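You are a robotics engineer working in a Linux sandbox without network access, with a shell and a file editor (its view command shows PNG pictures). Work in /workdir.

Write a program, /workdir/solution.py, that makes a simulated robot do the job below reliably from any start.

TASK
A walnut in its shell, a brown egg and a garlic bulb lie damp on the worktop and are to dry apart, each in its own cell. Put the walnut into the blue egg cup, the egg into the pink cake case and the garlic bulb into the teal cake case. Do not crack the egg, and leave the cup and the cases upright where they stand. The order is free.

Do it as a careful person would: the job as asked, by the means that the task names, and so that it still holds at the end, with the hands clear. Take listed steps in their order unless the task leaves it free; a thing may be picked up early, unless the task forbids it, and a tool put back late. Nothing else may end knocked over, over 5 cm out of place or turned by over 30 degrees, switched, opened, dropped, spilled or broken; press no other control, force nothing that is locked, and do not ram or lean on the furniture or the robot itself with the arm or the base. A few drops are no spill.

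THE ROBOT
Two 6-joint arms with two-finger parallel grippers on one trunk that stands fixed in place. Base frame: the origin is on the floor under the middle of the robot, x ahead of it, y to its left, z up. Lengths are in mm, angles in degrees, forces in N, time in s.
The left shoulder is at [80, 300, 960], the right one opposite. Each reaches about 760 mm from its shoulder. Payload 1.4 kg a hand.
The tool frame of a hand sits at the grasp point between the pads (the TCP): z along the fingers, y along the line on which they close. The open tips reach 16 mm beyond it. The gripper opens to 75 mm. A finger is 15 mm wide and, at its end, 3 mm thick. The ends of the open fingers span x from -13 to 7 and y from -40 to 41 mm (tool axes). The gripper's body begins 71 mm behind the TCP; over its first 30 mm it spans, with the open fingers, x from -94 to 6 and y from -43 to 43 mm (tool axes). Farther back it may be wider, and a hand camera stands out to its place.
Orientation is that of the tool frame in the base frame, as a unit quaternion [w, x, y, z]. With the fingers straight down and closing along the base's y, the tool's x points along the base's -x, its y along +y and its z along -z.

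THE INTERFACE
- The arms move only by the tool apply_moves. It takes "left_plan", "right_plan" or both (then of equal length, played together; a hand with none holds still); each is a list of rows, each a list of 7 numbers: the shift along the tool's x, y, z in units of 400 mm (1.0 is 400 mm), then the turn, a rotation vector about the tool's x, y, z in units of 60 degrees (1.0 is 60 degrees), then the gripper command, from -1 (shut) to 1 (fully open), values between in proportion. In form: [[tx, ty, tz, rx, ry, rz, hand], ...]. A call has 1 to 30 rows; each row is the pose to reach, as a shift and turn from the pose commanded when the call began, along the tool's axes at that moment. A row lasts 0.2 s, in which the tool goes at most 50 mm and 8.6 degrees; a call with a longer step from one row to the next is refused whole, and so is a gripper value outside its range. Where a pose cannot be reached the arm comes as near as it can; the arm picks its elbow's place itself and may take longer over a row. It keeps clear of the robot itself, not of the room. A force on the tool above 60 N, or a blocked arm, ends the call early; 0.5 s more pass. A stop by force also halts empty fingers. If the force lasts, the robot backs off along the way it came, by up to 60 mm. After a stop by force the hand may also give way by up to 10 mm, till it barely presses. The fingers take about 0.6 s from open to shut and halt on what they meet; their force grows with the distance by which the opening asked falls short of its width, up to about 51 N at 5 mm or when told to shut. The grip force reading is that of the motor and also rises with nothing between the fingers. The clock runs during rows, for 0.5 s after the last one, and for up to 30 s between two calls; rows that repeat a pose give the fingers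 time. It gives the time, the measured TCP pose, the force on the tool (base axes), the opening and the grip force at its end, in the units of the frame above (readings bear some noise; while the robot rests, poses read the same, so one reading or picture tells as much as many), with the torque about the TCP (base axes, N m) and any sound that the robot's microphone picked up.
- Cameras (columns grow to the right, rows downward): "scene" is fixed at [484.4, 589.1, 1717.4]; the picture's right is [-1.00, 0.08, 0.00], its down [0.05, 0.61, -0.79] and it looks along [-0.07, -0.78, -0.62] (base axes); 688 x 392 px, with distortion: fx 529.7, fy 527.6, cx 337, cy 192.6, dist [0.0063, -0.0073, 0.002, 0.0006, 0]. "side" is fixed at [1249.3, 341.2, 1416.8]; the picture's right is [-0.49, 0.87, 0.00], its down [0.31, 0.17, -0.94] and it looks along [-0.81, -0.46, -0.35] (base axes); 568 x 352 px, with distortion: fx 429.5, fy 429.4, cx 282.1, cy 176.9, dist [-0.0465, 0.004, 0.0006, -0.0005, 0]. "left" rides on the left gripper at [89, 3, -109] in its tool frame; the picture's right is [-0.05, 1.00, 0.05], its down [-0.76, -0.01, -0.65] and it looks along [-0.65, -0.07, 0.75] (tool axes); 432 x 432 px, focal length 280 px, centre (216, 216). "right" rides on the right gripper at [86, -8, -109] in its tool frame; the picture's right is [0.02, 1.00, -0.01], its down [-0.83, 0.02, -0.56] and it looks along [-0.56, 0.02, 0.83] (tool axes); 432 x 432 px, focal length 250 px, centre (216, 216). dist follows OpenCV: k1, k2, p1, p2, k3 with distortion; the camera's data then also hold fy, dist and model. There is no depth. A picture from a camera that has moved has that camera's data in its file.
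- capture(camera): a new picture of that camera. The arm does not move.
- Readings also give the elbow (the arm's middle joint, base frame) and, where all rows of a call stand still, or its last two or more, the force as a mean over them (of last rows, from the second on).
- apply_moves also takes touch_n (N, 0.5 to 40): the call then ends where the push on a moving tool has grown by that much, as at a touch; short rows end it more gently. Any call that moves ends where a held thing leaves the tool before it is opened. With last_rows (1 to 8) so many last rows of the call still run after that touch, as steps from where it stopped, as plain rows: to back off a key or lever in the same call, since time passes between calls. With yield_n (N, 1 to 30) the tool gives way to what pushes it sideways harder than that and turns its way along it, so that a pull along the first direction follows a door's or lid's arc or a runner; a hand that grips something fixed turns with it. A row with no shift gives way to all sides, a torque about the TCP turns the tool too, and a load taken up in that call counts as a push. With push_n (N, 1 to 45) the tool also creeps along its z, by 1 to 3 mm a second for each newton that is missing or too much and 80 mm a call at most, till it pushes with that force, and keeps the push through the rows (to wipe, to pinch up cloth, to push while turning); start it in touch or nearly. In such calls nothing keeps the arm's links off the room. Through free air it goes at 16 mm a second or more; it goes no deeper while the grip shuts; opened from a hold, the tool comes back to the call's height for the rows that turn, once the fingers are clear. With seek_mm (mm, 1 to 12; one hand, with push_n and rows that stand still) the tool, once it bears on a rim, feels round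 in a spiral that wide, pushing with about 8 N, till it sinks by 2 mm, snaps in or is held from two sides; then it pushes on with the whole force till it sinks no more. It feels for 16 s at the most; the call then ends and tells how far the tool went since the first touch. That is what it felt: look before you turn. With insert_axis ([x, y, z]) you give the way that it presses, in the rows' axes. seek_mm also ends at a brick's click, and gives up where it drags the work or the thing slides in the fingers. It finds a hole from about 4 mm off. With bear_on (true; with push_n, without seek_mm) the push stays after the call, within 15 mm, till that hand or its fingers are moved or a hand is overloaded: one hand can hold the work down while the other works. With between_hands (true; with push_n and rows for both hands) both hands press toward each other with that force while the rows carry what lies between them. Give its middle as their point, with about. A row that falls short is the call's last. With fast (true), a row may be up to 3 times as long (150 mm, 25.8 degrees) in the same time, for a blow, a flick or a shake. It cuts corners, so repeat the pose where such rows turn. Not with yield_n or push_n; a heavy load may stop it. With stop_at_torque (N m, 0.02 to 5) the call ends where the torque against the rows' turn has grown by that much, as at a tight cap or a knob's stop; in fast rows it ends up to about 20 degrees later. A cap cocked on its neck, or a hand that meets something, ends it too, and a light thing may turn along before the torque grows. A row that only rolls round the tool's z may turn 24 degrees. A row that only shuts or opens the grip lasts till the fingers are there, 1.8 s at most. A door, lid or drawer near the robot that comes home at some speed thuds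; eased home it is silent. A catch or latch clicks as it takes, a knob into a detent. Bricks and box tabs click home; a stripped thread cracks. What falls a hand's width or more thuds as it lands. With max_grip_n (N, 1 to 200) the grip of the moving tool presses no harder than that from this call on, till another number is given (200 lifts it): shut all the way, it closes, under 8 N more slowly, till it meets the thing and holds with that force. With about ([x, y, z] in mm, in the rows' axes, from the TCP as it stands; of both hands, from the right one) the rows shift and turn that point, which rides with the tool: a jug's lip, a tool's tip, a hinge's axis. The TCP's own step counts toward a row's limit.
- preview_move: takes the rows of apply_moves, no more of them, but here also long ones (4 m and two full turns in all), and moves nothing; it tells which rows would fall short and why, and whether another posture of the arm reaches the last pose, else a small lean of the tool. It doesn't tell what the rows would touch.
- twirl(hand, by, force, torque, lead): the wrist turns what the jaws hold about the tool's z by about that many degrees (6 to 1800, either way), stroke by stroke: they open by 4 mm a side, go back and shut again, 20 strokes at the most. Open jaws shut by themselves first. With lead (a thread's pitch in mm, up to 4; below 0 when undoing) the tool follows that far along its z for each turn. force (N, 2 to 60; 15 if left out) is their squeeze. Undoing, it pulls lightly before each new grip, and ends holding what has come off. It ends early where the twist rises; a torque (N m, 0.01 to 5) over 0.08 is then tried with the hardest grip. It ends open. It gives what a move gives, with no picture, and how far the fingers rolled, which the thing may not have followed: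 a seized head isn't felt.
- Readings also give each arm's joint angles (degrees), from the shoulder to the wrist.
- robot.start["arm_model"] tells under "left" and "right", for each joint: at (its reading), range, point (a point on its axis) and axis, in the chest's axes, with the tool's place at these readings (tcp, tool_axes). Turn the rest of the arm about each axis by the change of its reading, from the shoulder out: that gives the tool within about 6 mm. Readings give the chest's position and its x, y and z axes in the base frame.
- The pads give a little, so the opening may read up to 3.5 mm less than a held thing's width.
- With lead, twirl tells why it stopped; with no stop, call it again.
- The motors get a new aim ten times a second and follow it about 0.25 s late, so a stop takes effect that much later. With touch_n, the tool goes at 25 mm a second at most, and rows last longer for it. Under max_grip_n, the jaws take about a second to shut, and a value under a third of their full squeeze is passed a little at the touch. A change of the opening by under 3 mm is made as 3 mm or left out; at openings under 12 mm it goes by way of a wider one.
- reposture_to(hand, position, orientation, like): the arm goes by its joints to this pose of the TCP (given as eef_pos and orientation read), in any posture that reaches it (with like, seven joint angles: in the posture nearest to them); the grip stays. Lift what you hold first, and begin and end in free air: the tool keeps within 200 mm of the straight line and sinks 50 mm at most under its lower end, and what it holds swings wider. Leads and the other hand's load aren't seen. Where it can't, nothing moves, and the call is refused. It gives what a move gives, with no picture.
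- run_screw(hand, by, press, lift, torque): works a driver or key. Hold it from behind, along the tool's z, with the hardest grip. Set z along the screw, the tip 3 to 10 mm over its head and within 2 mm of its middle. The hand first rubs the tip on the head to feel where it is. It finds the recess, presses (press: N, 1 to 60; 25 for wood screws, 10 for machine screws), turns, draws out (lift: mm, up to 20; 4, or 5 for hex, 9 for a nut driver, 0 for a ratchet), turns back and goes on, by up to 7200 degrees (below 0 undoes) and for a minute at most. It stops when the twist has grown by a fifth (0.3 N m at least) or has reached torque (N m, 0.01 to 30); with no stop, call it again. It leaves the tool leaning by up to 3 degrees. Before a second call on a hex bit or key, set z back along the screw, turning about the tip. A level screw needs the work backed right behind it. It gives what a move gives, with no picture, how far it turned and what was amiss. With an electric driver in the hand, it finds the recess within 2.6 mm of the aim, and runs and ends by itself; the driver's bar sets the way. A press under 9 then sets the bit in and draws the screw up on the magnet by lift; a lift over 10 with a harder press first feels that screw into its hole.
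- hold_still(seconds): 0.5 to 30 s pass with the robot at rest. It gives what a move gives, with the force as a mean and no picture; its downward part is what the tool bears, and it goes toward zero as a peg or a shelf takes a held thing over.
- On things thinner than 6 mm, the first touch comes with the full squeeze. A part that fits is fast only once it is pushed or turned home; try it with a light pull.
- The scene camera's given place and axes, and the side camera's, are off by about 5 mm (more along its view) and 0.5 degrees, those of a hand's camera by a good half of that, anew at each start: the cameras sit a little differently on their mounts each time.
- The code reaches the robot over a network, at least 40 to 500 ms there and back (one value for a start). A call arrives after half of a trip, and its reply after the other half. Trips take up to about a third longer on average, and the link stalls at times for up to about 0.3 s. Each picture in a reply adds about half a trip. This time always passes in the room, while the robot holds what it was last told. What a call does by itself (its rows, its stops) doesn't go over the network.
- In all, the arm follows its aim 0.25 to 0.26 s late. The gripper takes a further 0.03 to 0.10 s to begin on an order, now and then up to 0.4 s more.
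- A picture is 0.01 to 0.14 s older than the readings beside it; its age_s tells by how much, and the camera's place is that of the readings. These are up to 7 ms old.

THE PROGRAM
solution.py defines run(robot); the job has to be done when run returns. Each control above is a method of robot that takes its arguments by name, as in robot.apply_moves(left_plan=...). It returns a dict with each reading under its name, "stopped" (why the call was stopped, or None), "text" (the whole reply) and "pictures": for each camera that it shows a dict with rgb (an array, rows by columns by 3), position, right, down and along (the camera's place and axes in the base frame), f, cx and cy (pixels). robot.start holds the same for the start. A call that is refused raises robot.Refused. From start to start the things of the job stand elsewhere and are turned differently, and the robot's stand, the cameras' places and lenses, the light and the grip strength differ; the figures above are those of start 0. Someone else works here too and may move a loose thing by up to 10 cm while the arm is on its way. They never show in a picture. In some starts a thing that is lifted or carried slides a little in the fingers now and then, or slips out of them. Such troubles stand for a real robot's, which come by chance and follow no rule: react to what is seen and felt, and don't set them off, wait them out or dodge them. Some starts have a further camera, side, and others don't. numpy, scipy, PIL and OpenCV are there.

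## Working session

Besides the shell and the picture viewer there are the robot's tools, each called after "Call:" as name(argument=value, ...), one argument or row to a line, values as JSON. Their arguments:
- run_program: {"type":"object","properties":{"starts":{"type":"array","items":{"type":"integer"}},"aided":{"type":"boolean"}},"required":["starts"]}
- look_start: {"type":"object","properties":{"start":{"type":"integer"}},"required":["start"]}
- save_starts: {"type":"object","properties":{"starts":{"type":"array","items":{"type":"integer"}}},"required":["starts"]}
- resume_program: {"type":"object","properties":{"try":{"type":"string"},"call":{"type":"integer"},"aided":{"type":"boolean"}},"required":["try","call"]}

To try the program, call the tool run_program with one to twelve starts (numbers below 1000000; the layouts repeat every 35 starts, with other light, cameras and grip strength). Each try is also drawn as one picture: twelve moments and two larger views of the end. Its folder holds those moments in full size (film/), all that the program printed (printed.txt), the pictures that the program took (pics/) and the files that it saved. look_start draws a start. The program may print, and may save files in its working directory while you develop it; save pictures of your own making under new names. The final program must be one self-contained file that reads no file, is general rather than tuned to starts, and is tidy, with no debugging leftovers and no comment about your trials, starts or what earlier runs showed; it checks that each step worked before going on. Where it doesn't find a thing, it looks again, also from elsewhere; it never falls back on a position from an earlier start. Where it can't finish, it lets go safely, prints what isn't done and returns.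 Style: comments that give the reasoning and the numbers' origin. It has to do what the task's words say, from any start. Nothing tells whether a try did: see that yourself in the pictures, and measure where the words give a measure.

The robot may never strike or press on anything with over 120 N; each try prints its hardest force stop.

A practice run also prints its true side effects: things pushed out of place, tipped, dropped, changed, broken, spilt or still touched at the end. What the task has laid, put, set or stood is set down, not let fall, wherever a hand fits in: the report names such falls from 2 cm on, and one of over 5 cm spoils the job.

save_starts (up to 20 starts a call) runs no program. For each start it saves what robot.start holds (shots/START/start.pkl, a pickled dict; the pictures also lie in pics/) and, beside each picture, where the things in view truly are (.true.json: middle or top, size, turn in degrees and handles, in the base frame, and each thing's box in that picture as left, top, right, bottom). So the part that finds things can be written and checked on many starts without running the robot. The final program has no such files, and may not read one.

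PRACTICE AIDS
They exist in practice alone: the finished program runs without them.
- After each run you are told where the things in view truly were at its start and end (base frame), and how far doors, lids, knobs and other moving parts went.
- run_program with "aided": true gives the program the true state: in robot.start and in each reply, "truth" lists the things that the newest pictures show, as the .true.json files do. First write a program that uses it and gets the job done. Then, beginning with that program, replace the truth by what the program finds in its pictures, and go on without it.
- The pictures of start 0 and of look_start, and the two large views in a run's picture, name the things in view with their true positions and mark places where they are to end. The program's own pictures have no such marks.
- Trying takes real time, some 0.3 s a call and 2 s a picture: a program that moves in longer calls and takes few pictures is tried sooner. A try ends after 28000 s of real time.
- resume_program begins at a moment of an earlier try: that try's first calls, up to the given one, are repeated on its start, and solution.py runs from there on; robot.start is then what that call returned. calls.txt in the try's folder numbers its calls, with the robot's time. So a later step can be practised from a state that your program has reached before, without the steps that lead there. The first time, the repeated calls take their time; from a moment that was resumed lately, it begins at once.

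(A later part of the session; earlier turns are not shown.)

```bash
cd /workdir && ls && wc -l src/*.py && cat build.sh && cat src/10_things.py src/20_arm.py src/30_vision.py src/35_mount.py
```

```text
__pycache__
build.sh
col.py
dev.py
exp.py
fing.py
fing2.py
glob.pkl
kin.py
kinfit.py
lib.py
meas.pkl
mont.py
old
per0.py
pics
reach.py
runs
search.py
shots
solution.py
src
start0
summ.py
t1.py
t_err.py
t_fric.py
t_glob.py
t_meas.py
t_mount.py
t_plan.py
t_replay.py
t_scene.py
v
vs.py
   80 src/10_things.py
   61 src/20_arm.py
  190 src/30_vision.py
   42 src/35_mount.py
  191 src/40_map.py
  227 src/50_plan.py
  119 src/60_move.py
  136 src/70_job.py
 1046 total
#!/bin/bash
cd /workdir; cat src/*.py > solution.py; [ "$1" = dev ] && cat dev.py >> solution.py; python -m py_compile solution.py; wc -l solution.py
import copy
from dataclasses import dataclass

import cv2
import numpy as np
from scipy import linalg, ndimage
from scipy.spatial.transform import Rotation

UP = np.array([0.0, 0.0, 1.0])
HANDS = ("left", "right")
CAMERAS = ("scene", "side", *HANDS)

# ------------------------------------------------------------------ things

JOBS = {"walnut": "blue cup", "egg": "pink case", "garlic": "teal case"}
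# Nominal sizes; each thing's own scale is fitted from the pictures. The loose
# things are ellipsoids (half length, half width, half height), the cells are
# stacks of circles (radius, height over the worktop).
HALF_AXES = {"egg": (27.0, 20.8, 20.0), "walnut": (17.0, 14.3, 14.1),
             "garlic": (21.2, 21.2, 20.3)}
CASE = ((21.6, 0.5), (31.7, 28.5))
CIRCLES = {"pink case": CASE, "teal case": CASE,
           "blue cup": ((18.6, 0.5), (20.9, 24.0), (22.1, 46.3))}
NAMES = (*CIRCLES, *HALF_AXES)  # the least mistakable first
# Colour against the white worktop, in the plane of log(R/G) and log(G/B),
# which cancels cast and exposure: hue, its tolerance (degrees), least chroma.
COLOURS = {"walnut": (63, 24, 0.25), "egg": (38, 27, 0.18),
           "blue cup": (-128, 32, 0.22), "pink case": (-22, 30, 0.22),
           "teal case": (180, 25, 0.45)}
# Where a thing's middle goes between the pads: near the tips, so that little
# of the fingers has to fit into the cell. The squeezes are some twenty times
# a thing's weight, and far under the 30 N or so that crack an egg.
GRIP_POINT = {"walnut": (-1, 0, 8), "egg": (-1, 0, 6), "garlic": (-1, 0, 6)}
GRIP_FORCE = {"walnut": 14, "egg": 9, "garlic": 14}
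LET_GO = 5.0  # the pads give by a millimetre, and the least change of the opening is 3


def length(v):
    return np.linalg.norm(v, axis=-1)


def unit(v):
    return v / np.maximum(length(v), 1e-9)[..., None]


def disc(radius, step):
    """A grid of level offsets that fills a circle."""
    steps = step * np.arange(-(radius // step), radius // step + 1)
    grid = np.stack(np.meshgrid(steps, steps, [0.0]), -1).reshape(-1, 3)
    return grid[length(grid) <= radius]


def turn(rotation_vector):
    """Rotation matrices of rotation vectors in degrees."""
    return Rotation.from_rotvec(rotation_vector, degrees=True).as_matrix()


def turn_of(matrix):
    return Rotation.from_matrix(matrix).as_rotvec(degrees=True)


def half_height(name):
    return HALF_AXES[name][2] if name in HALF_AXES else CIRCLES[name][-1][1] / 2


def extent(name, directions, oval=(0.0, 0.0)):
    """How far the thing reaches from its middle along unit directions.

    oval is the cosine and sine of twice the long axis's heading. In this form
    the heading enters linearly, and (0, 0) stands for a heading not yet known.
    """
    x, y, z = np.moveaxis(directions, -1, 0)
    if name in CIRCLES:
        return np.max([r * np.hypot(x, y) + (h - half_height(name)) * z
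                       for r, h in CIRCLES[name]], axis=0)
    a, b, c = np.square(HALF_AXES[name])
    lengthwise = oval[0] * (x * x - y * y) + oval[1] * 2 * x * y
    return np.sqrt(np.abs((a + b) / 2 * (x * x + y * y) + (a - b) / 2 * lengthwise + c * z * z))


# -------------------------------------------------------- the arm's geometry

# Links as robot.start["arm_model"] gives them. The last two joint axes cross
# at WRIST (tool frame), so the inverse kinematics has a closed form.
SHOULDER_OUT, UPPER_ARM, FOREARM, FOREARM_BEND, WRIST_LINK = 20.0, 264.0, 252.25, 13.76, 74.0
WRIST = np.array([-44.0, 0.0, -166.3])
PIVOT = {"left": np.array([60.0, 300.0, 960.0]), "right": np.array([60.0, -300.0, 960.0])}
# Swing, shoulder, elbow (from straight on), wrist pitch, wrist yaw, roll.
JOINT_LOW = np.array([-148.0, -88.0, FOREARM_BEND + 4, -88.0, -88.0, -118.0])
JOINT_HIGH = np.array([148.0, 118.0, 175.0, 88.0, 88.0, 118.0])
OPEN = 75.0


def attitude(azimuth, tilt, roll):
    """Tool axes: fingers tilted from straight down toward an azimuth, then rolled."""
    angles = np.stack(np.broadcast_arrays(azimuth, 180.0 - np.asarray(tilt), roll), -1)
    return Rotation.from_euler("ZYZ", angles, degrees=True).as_matrix()


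def forward(hand, joints):
    """TCP places and tool axes for rows of joint angles."""
    swing, shoulder, elbow, pitch, yaw, roll = np.atleast_2d(joints).T
    lean = shoulder + elbow + pitch
    links = np.radians([shoulder, shoulder + elbow - FOREARM_BEND, lean])
    lengths = np.array([UPPER_ARM, FOREARM, WRIST_LINK])
    plane = turn(swing[:, None] * UP)
    in_plane = np.stack([SHOULDER_OUT + lengths @ np.sin(links), 0 * swing, lengths @ np.cos(links)], -1)
    axes = plane @ Rotation.from_euler("YXZ", np.c_[lean, yaw, roll], degrees=True).as_matrix()
    return PIVOT[hand] + np.einsum("nij,nj->ni", plane, in_plane) - axes @ WRIST, axes


def inverse(hand, places, axes):
    """Joint angles for rows of poses, and by how many mm the arm is too short."""
    axes = np.reshape(axes, (-1, 3, 3))
    wrist = places + axes @ WRIST - PIVOT[hand]
    swing = np.degrees(np.arctan2(wrist[:, 1], wrist[:, 0]))
    m = turn(-swing[:, None] * UP) @ axes
    lean = np.arctan2(m[:, 0, 2], m[:, 2, 2]) % (2 * np.pi)
    yaw, roll = -np.arcsin(np.clip(m[:, 1, 2], -1, 1)), np.arctan2(m[:, 1, 0], m[:, 1, 1])
    out = np.hypot(wrist[:, 0], wrist[:, 1]) - SHOULDER_OUT - WRIST_LINK * np.sin(lean)
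    up = wrist[:, 2] - WRIST_LINK * np.cos(lean)
    cos = (out ** 2 + up ** 2 - UPPER_ARM ** 2 - FOREARM ** 2) / (2 * UPPER_ARM * FOREARM)
    bend = np.arccos(np.clip(cos, -1, 1))
    shoulder = np.arctan2(out, up) - np.arctan2(FOREARM * np.sin(bend), UPPER_ARM + FOREARM * np.cos(bend))
    elbow = bend + np.radians(FOREARM_BEND)
    joints = np.c_[swing, np.degrees([shoulder, elbow, lean - shoulder - elbow, yaw, roll]).T]
    return joints, np.maximum(np.hypot(out, up) - UPPER_ARM - FOREARM, 0)


# A finger is a wedge: (z, least x, greatest x, thickness) of its sections in
# the tool frame, from the data sheet and its outline in the hand camera.
FINGER = np.array([(16, -5, 5, 3.0), (0, -16, 7, 4.5), (-16, -27, 7, 6.5),
                   (-38, -43, 8, 16.0), (-62, -60, 9, 25.0)])


def finger_corners(side, opening):
    """Corners of the sections of one finger (side -1 or 1): sections x 4 x 3."""
    return np.array([[(x, side * (opening / 2 + t), z) for x in (low, high) for t in (0, thickness)]
                     for z, low, high, thickness in FINGER])


# ------------------------------------------------------------------ pictures

class View:
    """One picture with its camera's pose and lens."""

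    def __init__(self, camera, picture):
        self.camera = camera
        self.origin = np.array(picture["position"], float)
        rows = [picture["right"], picture["down"], picture["along"]]
        self.axes = Rotation.from_matrix(np.transpose(rows)).as_matrix()
        # The given centre counts from the picture's corner, array indices
        # from the first pixel's middle: half a pixel apart.
        self.lens = np.array([[picture["f"], 0, picture["cx"] - 0.5],
                              [0, picture.get("fy", picture["f"]), picture["cy"] - 0.5], [0, 0, 1]])
        self.distortion = np.array(picture.get("dist", np.zeros(5)), float)
        self.rgb = cv2.GaussianBlur(np.asarray(picture["rgb"], np.float32), (0, 0), 0.8)
        # The added 8 grey levels keep the grain of dark parts from reading as colour.
        red, green, blue = np.moveaxis(np.log(self.rgb + 8), -1, 0)
        colour = np.dstack([red - green, green - blue, (red + green + blue) / 3])
        # The brighter half of a picture of this white kitchen is its white point.
        some = colour.reshape(-1, 3)[::7]
        self.colour = colour - np.median(some[some[:, 2] >= np.median(some[:, 2])], axis=0)
        self.hidden = np.zeros(self.rgb.shape[:2], np.uint8)

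    def project(self, points):
        """Pixels of base-frame points; far outside for those not before the lens."""
        local = (points - self.origin) @ self.axes
        x, y = np.moveaxis(local[..., :2] / np.maximum(local[..., 2:], 1e-3), -1, 0)
        k1, k2, p1, p2, k3 = self.distortion[:5]
        behind = (local[..., 2] < 5) | (x * x + y * y > 6)
        x, y = np.where(behind, 0, x), np.where(behind, 0, y)
        r2 = x * x + y * y
        radial = 1 + r2 * (k1 + r2 * (k2 + r2 * k3))
        bent = np.stack([x * radial + 2 * p1 * x * y + p2 * (r2 + 2 * x * x),
                         y * radial + p1 * (r2 + 2 * y * y) + 2 * p2 * x * y], -1)
        return np.where(behind[..., None], -1e4, bent * np.diag(self.lens)[:2] + self.lens[:2, 2])

    def rays(self, pixels):
        """Unit rays, in the camera's axes, through pixels."""
        flat = cv2.undistortPoints(np.reshape(pixels, (-1, 1, 2)).astype(float), self.lens, self.distortion)
        return unit(np.c_[flat[:, 0], np.ones(len(flat))])

    def shows(self, pixels):
        """Which pixels are in the picture and not behind the own gripper."""
        height, width = self.hidden.shape
        u, v = np.moveaxis(np.rint(pixels).astype(int), -1, 0)
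        inside = (u > 0) & (u < width - 1) & (v > 0) & (v < height - 1)
        return inside & (self.hidden[np.clip(v, 0, height - 1), np.clip(u, 0, width - 1)] == 0)

    def hide(self, points, grow=2):
        """Mark the convex outline of the points as showing nothing behind it."""
        pixels = self.project(np.reshape(points, (-1, 3)))
        pixels = pixels[pixels[:, 0] > -1e3]
        if len(pixels) > 2:
            hull = cv2.convexHull(np.rint(pixels).astype(np.int32))
            cv2.fillConvexPoly(self.hidden, hull, 1)
            cv2.polylines(self.hidden, [hull], True, 1, 2 * grow)

    def rim(self, name, middles, count, oval=(0.0, 0.0)):
        """Offsets from the thing's middle to a rough outline that faces the camera."""
        sight = unit(middles - self.origin)
        across = unit(np.cross(sight, UP))
        angles = np.linspace(0, 2 * np.pi, count, endpoint=False)[:, None]
        spokes = across[..., None, :] * np.cos(angles) + np.cross(sight, across)[..., None, :] * np.sin(angles)
        return spokes * extent(name, spokes, oval)[..., None]


def sample(image, pixels):
    at = [pixels[..., 1], pixels[..., 0]]
    return np.stack([ndimage.map_coordinates(image[..., k], at, order=1, mode="nearest") for k in range(3)], -1)


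def chroma(colour):
    return np.hypot(colour[..., 0], colour[..., 1])


def hue_error(colour, hue):
    return np.abs((np.degrees(np.arctan2(colour[..., 1], colour[..., 0])) - hue + 180) % 360 - 180)


def warmth(colour):
    """Yellowness; garlic has 0.05 to 0.15 more of it than the worktop beside it."""
    return 0.5 * colour[..., 0] + colour[..., 1]


def pale(colour):
    """Neither coloured nor as dark as the gripper: worktop, wall or garlic."""
    return (chroma(colour) < 0.3) & (colour[..., 2] > -1.15)


def has_colour(name, colour):
    hue, tolerance, least = COLOURS[name]
    darkest = -2.4 if name in CIRCLES else -1.8
    return (hue_error(colour, hue) < tolerance) & (chroma(colour) > least) & (colour[..., 2] > darkest)


def match(view, name, middles):
    """Score, up to about 1, for the thing being at each of the places.

    Along 12 spokes its colour has to show inside the outline and end outside
    it, so size tells the egg from the walnut and both from woodwork.
    """
    middles = np.atleast_2d(middles)
    rings = np.array([0.3, 0.68, 1.4])[:, None, None, None]
    pixels = view.project(middles[:, None] + rings * view.rim(name, middles, 12))
    colour, shown = sample(view.colour, pixels), view.shows(pixels)

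    def mean(values, where):
        return (values * where).sum((0, 2)) / np.maximum(where.sum((0, 2)), 1)

    inner = np.stack([mean(colour[:2, ..., k], shown[:2]) for k in range(3)], -1)
    if name == "garlic":
        around = shown[2:] & pale(colour[2:])
        step = np.clip((warmth(colour[:2]) - warmth(colour[2:])) / 0.05, -1, 4)
        step = np.where(pale(colour[:2]), np.tanh(1.3 * step), -1)
        score = mean(step, around & shown[:2]) * np.minimum(1, (around & shown[:2]).sum((0, 2)) / 14)
        outer = np.stack([mean(colour[2:, ..., k], around) for k in range(3)], -1)
        score -= np.clip((hue_error(inner - outer, 62) - 20) / 40, 0, 1)
    else:
        own = has_colour(name, colour)
        score = mean(own[:2], shown[:2]) - mean(own[2:], shown[2:])
        score -= 0.15 * np.minimum(hue_error(inner, COLOURS[name][0]) / COLOURS[name][1], 2) ** 2
        score -= 0.15 * mean(~pale(colour[2:]), shown[2:])
    return score * np.clip(shown[:2].mean((0, 2)) * 2, 0, 1) * (0.9 + 0.1 * shown[:2].mean((0, 2)))


def search(view, name, middles, handicap=0.0):
    """The middle of the best scoring cluster among these places, and its score."""
    pixels = view.project(middles)
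    colour = sample(view.colour, pixels)
    likely = view.shows(pixels) & (pale(colour) if name == "garlic" else has_colour(name, colour))
    if not likely.any():
        return None, 0.0
    scores = match(view, name, middles[likely]) - np.broadcast_to(handicap, len(middles))[likely]
    middles, top = middles[likely], np.argmax(scores)
    near = (scores > scores[top] - 0.06) & (length(middles - middles[top]) < 20)
    return middles[near].mean(0), scores[top]


def search_across(view, name, middle, reach):
    """Search across the line of sight, up to reach mm from where the thing is expected."""
    sight = unit(middle - view.origin)
    across = unit(np.cross(sight, UP))
    return search(view, name, middle + disc(reach, 2.0) @ [across, np.cross(sight, across), sight])


def outline(view, name, middle, oval):
    """Normals (camera axes) of the planes through the lens that graze the thing.

    The edge is sought on 72 spokes. Only the stretches against a plain
    background count, so a partly covered thing is still measured rightly.
    """
    centre = view.project(middle)
    spokes = view.project(middle + view.rim(name, middle, 72, oval)) - centre
    if length(spokes).max() > 150 or length(spokes).min() < 3:
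        return np.empty((0, 3))
    way = unit(spokes)[:, None]
    shares = np.linspace(0.45 if name in CIRCLES else 0.65, 1.4, 100)
    pixels = centre + shares[:, None] * spokes[:, None]
    gap = 2.0 if length(spokes).mean() < 15 else 3.0
    inner, outer = sample(view.colour, pixels - gap * way), sample(view.colour, pixels + gap * way)
    slope = np.linalg.norm(sample(view.rgb, pixels + 0.7 * way) - sample(view.rgb, pixels - 0.7 * way), axis=-1)
    before, after = sample(view.colour, pixels - 1.2 * way), sample(view.colour, pixels + 1.2 * way)
    if name == "garlic":
        fall = warmth(before - after)
        strength = pale(inner) * np.where(pale(outer), 500 * fall + 0.2 * slope * (fall > 0), slope)
        strength = ndimage.gaussian_filter1d(strength, 0.8, axis=0, mode="wrap")
    else:
        ends = ~has_colour(name, outer) | (chroma(outer) < 0.6 * chroma(inner))
        strength = slope + 200 * (chroma(before) - chroma(after))
        strength *= ndimage.uniform_filter1d(1.0 * (has_colour(name, inner) & ends), 3, axis=1)
    spoke, found = np.arange(72), strength.argmax(1)
    usual = ndimage.median_filter(found, 5, mode="wrap")
    found = np.where(np.abs(shares[found] - shares[usual]) > 0.06, usual, found)
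    edge = pixels[spoke, found]
    good = (strength.max(1) > 6) & pale(outer[spoke, found])
    good &= view.shows(edge + gap * way[:, 0]) & view.shows(edge)
    rays = view.rays(edge)
    sight = view.rays(centre)[0]
    flat = rays / (rays @ sight)[:, None] - sight
    first = unit(flat[0])
    angles = np.linspace(0, 2 * np.pi, 24, endpoint=False)[:, None]
    directions = first * np.cos(angles) + np.cross(sight, first) * np.sin(angles)
    reach = np.where(good, directions @ flat.T, -np.inf)
    # An outermost point at the end of a visible stretch is no true tangent.
    true = (good & np.roll(good, 1) & np.roll(good, -1))[reach.argmax(1)]
    true &= good[(directions @ unit(flat).T).argmax(1)] & (reach.max(1) >= (directions @ flat.T).max(1) - 0.003)
    return unit(directions[true] - reach.max(1)[true, None] * sight)


# Edges of a finger as the hand camera sees them: lines (x, distance from the
# pad, z) along the outer ridge, across the tip and along the pad's far side.
FINGER_EDGES = np.array([((8, 19.0, -46), (7, 9.2, -21)), ((7, 6.0, -12), (6, 3.5, 8)),
                         ((4.5, 2.2, 15.5), (4.5, 0.8, 15.5)), ((-8, 0, 12), (-36, 0, -28))])


def mount_error(view, place, axes, opening):
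    """Where the hand camera truly sits (shift in tool axes), from the fingers' edges.

    None if too few edges stand out against the background.
    """
    rows, shifts = [], []
    for side in (-1, 1):
        lines = (FINGER_EDGES + [0, opening / 2, 0]) * [1, side, 1] @ axes.T + place
        points = np.concatenate([np.linspace(*line, 5) for line in lines])
        pixels = view.project(points)
        along = np.repeat(unit(view.project(lines[:, 1]) - view.project(lines[:, 0])), 5, axis=0)
        outward = side * along[:, ::-1] * [-1, 1]

        def brightening(at, span):
            return (sample(view.rgb, at + span * outward) - sample(view.rgb, at - span * outward)).mean(-1)

        # A mount error of 10 mm moves a finger by some 18 pixels.
        grid = np.mgrid[-18:19, -18:19].reshape(2, -1).T
        whole = grid[np.tanh(brightening(pixels + grid[:, None], 1.5) / 80).sum(1).argmax()]
        steps = np.arange(-4, 4.01, 0.2)
        profile = brightening(pixels + whole + steps[:, None, None] * outward, 0.7)
        peak = np.maximum(profile - 0.6 * profile.max(0), 0) + 1e-9
        clear = profile.max(0) > 15
        motion = np.stack([view.project(points - axis) - pixels for axis in axes.T], -1)
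        rows.append(np.einsum("ni,nij->nj", outward, motion)[clear])
        shifts.append((outward @ whole + steps @ peak / peak.sum(0))[clear])
        if clear.sum() < 16:
            return None
    rows, shifts = np.concatenate(rows), np.concatenate(shifts)
    weights = np.ones(len(shifts))
    for _ in range(8):
        error = np.linalg.solve(rows.T * weights @ rows + np.eye(3) / 25, rows.T * weights @ shifts)
        weights = 1 / (1 + (rows @ error - shifts) ** 2)
    return error if weights.mean() > 0.6 else None
```

```bash
cd /workdir && cat src/40_map.py src/50_plan.py
```

```text
# ------------------------------------------------------------------- the map

# Spreads of what is unknown. A fixed camera is off by 5 mm and 0.5 degrees.
# The 2 to 6 degrees by which a hand is off are put down to its joints: a part
# that stays, a part that drifts over 40 degrees of posture, and some play.
FIXED_SPREAD = np.array([6.0, 6.0, 6.0, 0.7, 0.7, 0.7])
JOINT_SPREAD = np.array([1.0, 1.5, 1.5, 3.0, 2.0, 2.0])
JOINT_DRIFT, DRIFT_SPAN, JOINT_PLAY = 0.6, 40.0, 0.12
# The search for the worktop begins 50 mm under the shoulders.
TABLE_GUESS, TABLE_SPREAD, SCALE_SPREAD = 910.0, 15.0, 0.025
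BLUR_SPREAD = 0.0015  # radians, half a pixel: blur shifts all edges of a camera alike
# A thing counts as moved where that lowers the fit's sum of squares this much.
MOVE_EVIDENCE = 40.0


class Map:
    """The things' places and the cameras' errors, fitted together to all outlines.

    A shot is a camera pose as read: six joint angles for a hand camera, place
    and rotation vector for a fixed one. A stay is a thing from one move of it
    to the next, so pictures from before a move still tell the cameras' errors.
    """

    def __init__(self):
        self.mounts = {}
        self.cameras, self.shots = [], np.empty((0, 6))
        self.kinds, self.stays, self.outlines = [], {}, {}
        self.fit = {"table": np.zeros((1, 1)), "scale": np.zeros((len(NAMES), 1)),
                    "blur": np.zeros((len(CAMERAS), 1)), "stay": np.empty((0, 4)),
                    "error": np.empty((0, 6))}
        self.held, self.placed, self.refuted = None, set(), []

    @property
    def table(self):
        return TABLE_GUESS + self.fit["table"][0, 0]

    def scale(self, name):
        return 1 + self.fit["scale"][NAMES.index(name), 0]

    def foot(self, name):
        return np.append(self.fit["stay"][self.stays[name], :2], self.table)

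    def middle(self, name):
        return self.foot(name) + self.scale(name) * half_height(name) * UP

    def oval(self, name):
        oval = self.fit["stay"][self.stays[name], 2:] if name in self.stays else np.zeros(2)
        return oval / max(1.0, length(oval))

    def width(self, name, directions):
        return 2 * self.scale(name) * extent(name, directions, self.oval(name))

    def sought(self):
        """The things that should stand on the worktop."""
        return [name for name in NAMES if name != self.held and name not in self.placed]

    def filled(self, cell):
        return any(JOBS[thing] == cell for thing in self.placed)

    def begin_stay(self, name, place):
        self.stays[name] = len(self.kinds)
        self.kinds.append(NAMES.index(name))
        self.fit["stay"] = np.vstack([self.fit["stay"], [*place[:2], 0, 0]])

    def camera_poses(self, camera, shots):
        if camera not in HANDS:
            return shots[:, :3], turn(shots[:, 3:])
        places, axes = forward(camera, shots)
        return places + axes @ self.mounts[camera][0], axes @ self.mounts[camera][1]

    def likeness(self, camera, shots):
        """Covariances, 6 x given x stored, of these shots' errors with the stored ones'."""
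        same = np.array([other == camera for other in self.cameras])
        if camera not in HANDS:
            return FIXED_SPREAD[:, None, None] ** 2 * np.tile(same, (len(shots), 1))
        near = np.exp(-0.5 * (length(shots[:, None] - self.shots) / DRIFT_SPAN) ** 2)
        return (JOINT_SPREAD[:, None, None] ** 2 + JOINT_DRIFT ** 2 * near) * same

    def error_stiffness(self):
        rows = [self.likeness(camera, shot[None]) for camera, shot in zip(self.cameras, self.shots)]
        return np.linalg.inv(np.concatenate(rows, axis=1) + JOINT_PLAY ** 2 * np.eye(len(rows)))

    def error(self, camera, shots):
        """True minus read, as expected from the shots so far."""
        if camera not in self.cameras:
            return np.zeros_like(shots)
        pull = np.einsum("jmn,nj->jm", self.error_stiffness(), self.fit["error"])
        return np.einsum("jkm,jm->kj", self.likeness(camera, np.atleast_2d(shots)), pull).reshape(shots.shape)

    def misfit(self, fit, owners, normals):
        """By how many standard deviations each grazing plane misses its thing."""
        origins, axes = np.zeros((len(self.shots), 3)), np.zeros((len(self.shots), 3, 3))
        for camera in set(self.cameras):
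            own = np.array(self.cameras) == camera
            origins[own], axes[own] = self.camera_poses(camera, (self.shots + fit["error"])[own])
        kind, shot = owners["scale"], owners["error"]
        (table,), (scale,), (blur,), (x, y, *oval), _ = (fit[key][owners[key]].T for key in fit)
        normals = np.einsum("nij,nj->ni", axes[shot], normals)
        feet = np.c_[x, y, TABLE_GUESS + table] - origins[shot]
        reach = np.choose(kind, [extent(n, normals, oval) + half_height(n) * normals[:, 2] for n in NAMES])
        # An edge is good to about a pixel; the garlic is lumpy besides.
        spread = np.hypot(np.where(kind == NAMES.index("garlic"), 1.8, 0.5), 0.003 * length(feet))
        return ((normals * feet).sum(1) + (1 + scale) * reach + blur * length(feet)) / spread

    def solve(self):
        """Gauss-Newton with an ever narrower Cauchy loss; gives the remaining cost."""
        shot, stay = np.repeat(list(self.outlines), [len(n) for n in self.outlines.values()], axis=0).T
        owners = {"table": 0 * shot, "scale": np.array(self.kinds)[stay], "stay": stay, "error": shot,
                  "blur": np.array([CAMERAS.index(camera) for camera in self.cameras])[shot]}
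        data = owners, np.concatenate(list(self.outlines.values()))
        errors = np.einsum("jmn,jk->mjnk", self.error_stiffness(), np.eye(6)).reshape(self.shots.size, -1)
        prior = linalg.block_diag(TABLE_SPREAD ** -2, np.eye(len(NAMES)) / SCALE_SPREAD ** 2,
                                  np.eye(len(CAMERAS)) / BLUR_SPREAD ** 2,
                                  np.diag([0, 0, 2.0, 2.0] * len(self.kinds)), errors)
        values = np.concatenate([part.ravel() for part in self.fit.values()])
        for width in (30.0, 8.0, 3.0, 1.0, 1.0, 1.0):
            misses, blocks = self.misfit(self.fit, *data), []
            for key, part in self.fit.items():
                block = np.zeros((len(misses), *part.shape))
                for column, nudge in enumerate(1e-4 * np.eye(part.shape[1])):
                    nudged = self.misfit({**self.fit, key: part + nudge}, *data)
                    block[np.arange(len(misses)), owners[key], column] = (nudged - misses) / 1e-4
                blocks.append(block.reshape(len(misses), -1))
            slopes = np.hstack(blocks)
            weighted = slopes.T / (1 + (misses / width) ** 2)
            values -= np.linalg.solve(weighted @ slopes + prior + 1e-4 * np.eye(len(values)),
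                                      weighted @ misses + prior @ values)
            parts = np.split(values.copy(), np.cumsum([part.size for part in self.fit.values()]))
            self.fit = {key: new.reshape(old.shape) for (key, old), new in zip(self.fit.items(), parts)}
        return np.log1p(self.misfit(self.fit, *data) ** 2).sum() + values @ prior @ values

    def find(self, view, name):
        """Where the picture shows the thing on the worktop, or None."""
        if name in self.stays:
            centre = self.middle(name)
            if not view.shows(view.project(centre + 0.5 * view.rim(name, centre, 8))).all():
                return None
            radius = 130  # as far as it may be moved, and the map's error
        else:
            # The things lie together, within the arms' reach.
            feet = [self.foot(other) for other in self.stays] or [[400.0, 0.0, self.table]]
            centre, radius = np.mean(feet, axis=0) + half_height(name) * UP, 520 if self.stays else 1000
        spots = centre + disc(radius, 5.0)
        taken = [self.middle(other) for other in self.stays if other != name]
        for place in taken + [place for other, place in self.refuted if other == name]:
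            spots = spots[length((spots - place)[:, :2]) > 36]
        middle, score = search(view, name, spots, 0.15 * (length(spots - centre) / radius) ** 2)
        return search_across(view, name, middle, 8)[0] if score > 0.6 else None

    def take_in(self, view, shot, names):
        """Seek these things in the picture and refit; gives the names of those seen."""
        error = self.error(view.camera, shot)
        (view.origin,), (view.axes,) = self.camera_poses(view.camera, (shot + error)[None])
        known = sorted(self.stays, key=lambda name: length(self.middle(name) - view.origin))
        seen = {}
        for name in known + [name for name in names if name not in self.stays]:
            middle = self.find(view, name) if name in names and not self.filled(name) else None
            if middle is not None:
                normals = outline(view, name, middle, self.oval(name))
                if len(normals) >= 9:
                    seen[name] = middle, normals
                    if name not in self.stays:
                        self.begin_stay(name, middle)
            if name in self.stays:
                middle = self.middle(name) if middle is None else middle
                view.hide(middle + view.rim(name, middle, 16, self.oval(name)), 1)
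        if not seen:
            return set()
        if view.camera in HANDS or view.camera not in self.cameras:
            self.cameras.append(view.camera)
            self.shots = np.vstack([self.shots, shot])
            self.fit["error"] = np.vstack([self.fit["error"], error])
        index = max(k for k, camera in enumerate(self.cameras) if camera == view.camera)

        def suppose(moved):
            trial = copy.deepcopy(self)
            for name, (middle, normals) in seen.items():
                if name in moved:
                    trial.begin_stay(name, middle)
                trial.outlines[index, trial.stays[name]] = normals
            return trial.solve() + MOVE_EVIDENCE * len(moved), moved, trial

        best = suppose([])
        surprise = {name: length(seen[name][0] - self.middle(name)) for name in seen}
        for name in sorted(seen, key=surprise.get, reverse=True):
            if surprise[name] > 4:
                best = min(best, suppose(best[1] + [name]), key=lambda guess: guess[0])
        self.__dict__.update(best[2].__dict__)
        return set(seen)


# ------------------------------------------------------------------ planning

# Bounds of the azimuth (from straight outward), tilt and roll. Leaning outward
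# keeps the hand's body on the robot's side, away from what stands at the wall.
ATTITUDES = [(-60, 60), (5, 85), (-115, 115)]
READY = 55.0  # the open tips clear the egg's top from this far out
LIFT = 22.0  # things are carried low, so that a slip is no fall
WALL = 2.2  # thickness of a cell's wall, pleats included
FLOOR = {"blue cup": 22.0, "pink case": 1.5, "teal case": 1.5}
RANDOM = np.random.default_rng(0)


class Setback(Exception):
    """A step did not work out; the message says what was seen or felt."""


def minimise(cost, bounds, start=None, count=1500):
    """Random search of a box, then ever closer round the best choices."""
    low, high = np.transpose(bounds)
    choices = RANDOM.uniform(low, high, (count, len(low))) if start is None else start[None]
    for spread in (0.1, 0.06, 0.03, 0.015, 0.007):
        best = choices[np.argsort(cost(choices))[:8]]
        nudges = RANDOM.normal(size=(count // 6, len(low))) * spread * (high - low)
        choices = np.vstack([best, np.clip(RANDOM.choice(best, len(nudges)) + nudges, low, high)])
    return choices[np.argmin(cost(choices))]


def lack(value, least):
    return np.maximum(least - value, 0)


def rotate(axes, vectors):
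    return (axes @ vectors[..., None])[..., 0]


def way_out(axes):
    """Half up, half back along the fingers, and parallel to the pads."""
    return rotate(axes, unit((axes[..., 2, :] - UP) * [1, 0, 1]))


def hand_spheres(lens, lens_axes):
    """Spheres that cover a hand: centre in the tool frame, radius, side of the finger."""
    corners = finger_corners(1, 0)
    edges = [np.linspace(corners[k], corners[k + 1], count, endpoint=False).reshape(-1, 3)
             for k, count in enumerate((4, 3, 2, 1))]
    finger = [(np.concatenate(edges), 0), (np.linspace((-84, 13, -62), (-3, 13, -62), 5), 15)]
    parts = [(points * [1, side, 1], radius, side) for points, radius in finger for side in (-1, 1)]
    parts += [(np.linspace((x, -34, -78), (x, 34, -78), 4), 12, 0) for x in (-85, -3)]
    parts += [(np.linspace((WRIST[0], 0, -105), WRIST, 3), 33, 0),
              (np.linspace((-5, 0, -110), lens, 5, endpoint=False), 9, 0),
              ([lens - 10 * lens_axes[:, 2]], 16, 0)]
    return np.array([(*point, radius, side) for points, radius, side in parts for point in points])


@dataclass
class Aim:
    """A hand pose tied to a thing: offset (tool frame) goes to shift from its foot."""
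    name: str
    shift: np.ndarray
    axes: np.ndarray
    offset: np.ndarray
    choice: np.ndarray

    def pose(self, world, out=0.0):
        place = world.foot(self.name) + self.shift - rotate(self.axes, self.offset)
        return place + out * way_out(self.axes), self.axes


@dataclass
class Load:
    """A held thing: its middle in the tool frame, and the tool's axes when it was gripped."""
    name: str
    offset: np.ndarray
    axes: np.ndarray
    oval: np.ndarray


class Planner:
    """Chooses one arm's poses and paths. It reckons in true poses, not readings."""

    def __init__(self, world, hand):
        self.world, self.hand = world, hand

    def readings(self, places, axes):
        """The joint readings that give these poses, and how many mm the arm lacks."""
        joints, short = inverse(self.hand, places, axes)
        return joints - self.world.error(self.hand, joints - self.world.error(self.hand, joints)), short

    def strain(self, places, axes):
        """By how many mm and degrees poses are out of range; 2 degrees are kept for friction."""
        joints, short = self.readings(places, axes)
        return short + (lack(joints, JOINT_LOW + 2) + lack(JOINT_HIGH - 2, joints)).sum(1)

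    def spheres(self, places, axes, opening, load=None):
        spheres = hand_spheres(*self.world.mounts[self.hand])
        if load:
            spheres = np.vstack([spheres, [*load.offset, max(HALF_AXES[load.name]), 0]])
        local = spheres[:, :3] + np.multiply.outer(opening, spheres[:, 4:] * [0, 0.5, 0])
        points = places[:, None] + local @ axes.transpose(0, 2, 1)
        # The forearm lies above the line from the wrist to the shoulder.
        wrist = places + axes @ WRIST
        forearm = wrist[:, None] + np.array([[50], [100], [150]]) * unit(PIVOT[self.hand] - wrist)[:, None]
        return np.hstack([points, forearm]), np.append(spheres[:, 3], [33, 33, 33])

    def gaps(self, places, axes, opening, load=None, ignore=None):
        """The hand's least distances from the worktop and from the things on it."""
        world = self.world
        points, radii = self.spheres(places, axes, opening, load)
        x, y, z = np.moveaxis(points - world.table * UP, -1, 0).astype(np.float32, order="C")
        nearest = np.full(z.shape, np.inf, np.float32)
        for name in set(world.stays) - {ignore}:
            foot, scale = world.foot(name).astype(np.float32), world.scale(name)
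            profile = scale * np.array(CIRCLES.get(name) or [(HALF_AXES[name][0], 2 * half_height(name))])
            radius, top = profile[-1].astype(np.float32)
            out = np.sqrt((x - foot[0]) ** 2 + (y - foot[1]) ** 2)
            # What lies in a cell stands up to 16 mm over its rim.
            side, above = out - radius, z - top - 16 * world.filled(name)
            gap = np.where((side > 0) & (above > 0), np.sqrt(side ** 2 + above ** 2), np.maximum(side, above))
            if name in CIRCLES and not world.filled(name):
                over = side < 0
                inward = np.interp(z[over], profile[:, 1], profile[:, 0]) - WALL - out[over]
                gap[over] = np.where(inward > 0, np.hypot(inward, np.maximum(above[over], 0)), above[over])
            nearest = np.minimum(nearest, gap)
        return (z - radii).min(1), (nearest - radii).min(1)

    def aim(self, name, shift, offset, choice):
        x, y, _ = self.world.foot(name) - PIVOT[self.hand]
        azimuth, tilt, roll = choice[..., :3].T
        return Aim(name, shift, attitude(np.degrees(np.arctan2(y, x)) + azimuth, tilt, roll), offset, choice)

    def outward(self, name):
        return unit((self.world.foot(name) - PIVOT[self.hand]) * [1, 1, 0])

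    def awkwardness(self, aim):
        """Small costs for leaving the plain attitude, and for a stretched elbow."""
        bend = self.readings(*aim.pose(self.world))[0][:, 2] - FOREARM_BEND
        return (((aim.choice[:, :3] - [0, 32, 0]) / [30, 25, 70]) ** 2).sum(1) + (lack(bend, 30) / 15) ** 2

    def look(self, name, margin, azimuth=0.0):
        """A steep view of the thing, with the hand margin mm clear of everything."""
        def aim_of(choice):
            return self.aim(name, half_height(name) * UP, choice[..., 3:], choice)

        def cost(choices):
            aim = aim_of(choices)
            pose = aim.pose(self.world)
            sight = rotate(aim.axes, aim.offset - self.world.mounts[self.hand][0])
            return (10 * self.strain(*pose) + lack(np.minimum(*self.gaps(*pose, OPEN)), margin)
                    + self.awkwardness(aim) + ((choices[:, 0] - azimuth) / 10) ** 2 + lack(choices[:, 1], 28)
                    + ((length(sight) - 240) / 40) ** 2 + 8 * unit(sight)[:, 2])

        return aim_of(minimise(cost, ATTITUDES + [(-10, 15), (0, 0), (80, 200)]))

    def grasp(self, thing, earlier=None):
        """A grip across the thing's short axis, with the pads as upright as reach allows."""
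        world = self.world

        def aim_of(choice):
            return self.aim(thing, world.middle(thing) - world.foot(thing), choice[..., 3:], choice)

        def cost(choices):
            aim = aim_of(choices)
            pose, ready = aim.pose(world), aim.pose(world, READY)
            width = world.width(thing, aim.axes[:, :, 1])
            slope = np.degrees(np.arcsin(aim.axes[:, 2, 1]))
            above = self.gaps(*pose, width + 4, ignore=thing)[0]
            beside = np.minimum(*(self.gaps(*at, width + 22, ignore=thing)[1] for at in (pose, ready)))
            return (10 * (self.strain(*pose) + self.strain(*ready)) + 3 * lack(above, 3) + 3 * lack(beside, 6)
                    + self.awkwardness(aim) + (slope / 14) ** 2 + 20 * width / HALF_AXES[thing][1] / 2
                    + (length(aim.offset - GRIP_POINT[thing]) / 2) ** 2)

        bounds = ATTITUDES + [(-5, 4), (0, 0), (2, 11)]
        return aim_of(minimise(cost, bounds, earlier and earlier.choice))

    def release(self, load, cell, width, earlier=None):
        """The lowest pose over the cell's middle at which the fingers can still open."""
        world = self.world

        def aim_of(choice):
            rest = world.scale(cell) * FLOOR[cell] + world.scale(load.name) * half_height(load.name)
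            shift = (rest + choice[..., 3:4]) * UP - choice[..., 4:] * self.outward(cell)
            return self.aim(cell, shift, load.offset, choice)

        def cost(choices):
            aim = aim_of(choices)
            pose, ready = aim.pose(world), aim.pose(world, READY)
            fall, short = choices[:, 3:].T
            gap = np.min([self.gaps(*aim.pose(world, out), width + LET_GO) for out in (0, 12, 35)], axis=(0, 1))
            # A tilted egg reaches lower than a level one.
            deeper = extent(load.name, aim.axes[:, 2] @ load.axes.T, load.oval) - half_height(load.name)
            return (10 * (self.strain(*pose) + self.strain(*ready)) + 5 * lack(gap, 1.2) + lack(fall, deeper + 2)
                    + self.awkwardness(aim) + lack(choices[:, 1], 28) + fall / 2 + (short / 2) ** 2)

        return aim_of(minimise(cost, ATTITUDES + [(2, 45), (0, 10)], earlier and earlier.choice))

    def path(self, start, end, opening, load, margin):
        """Joint waypoints from one reading to another, with a detour where needed."""
        def room(joints):
            true = joints + self.world.error(self.hand, joints)
            return np.minimum(*self.gaps(*forward(self.hand, true), opening, load))

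        # The margin grows from what the two ends have.
        share = np.linspace(0, 1, 25)
        first, last = room(np.array([start, end]))
        wanted = np.min([first - 1 + 60 * share, last - 1 + 60 * (1 - share), np.full(25, margin)], axis=0)
        blend = np.array([np.interp(share, (0, 0.25, 0.75, 1), knot) for knot in np.eye(4)]).T

        def waypoints(choices):
            points = np.tile(start + np.outer((0, 0.15, 0.85, 1), end - start), (len(choices), 1, 1))
            points[:, 1:3, :4] += choices.reshape(-1, 2, 4)
            return np.clip(points, JOINT_LOW, JOINT_HIGH)

        def crowding(choices):
            return lack(room((blend @ waypoints(choices)).reshape(-1, 6)).reshape(-1, 25), wanted)

        def cost(choices):
            return crowding(choices).sum(1) + length(choices * ([1, 1, 0.6, 0.3] * 2))

        choice = np.zeros(8)
        if crowding(choice[None]).max() > 0:
            for _ in range(3):
                choice = minimise(cost, [(-25, 25), (-50, 50), (-70, 70), (-60, 60)] * 2, choice, 500)
                if crowding(choice[None]).max() < 3:
                    break
        return waypoints(choice[None])[0, 1:]
```

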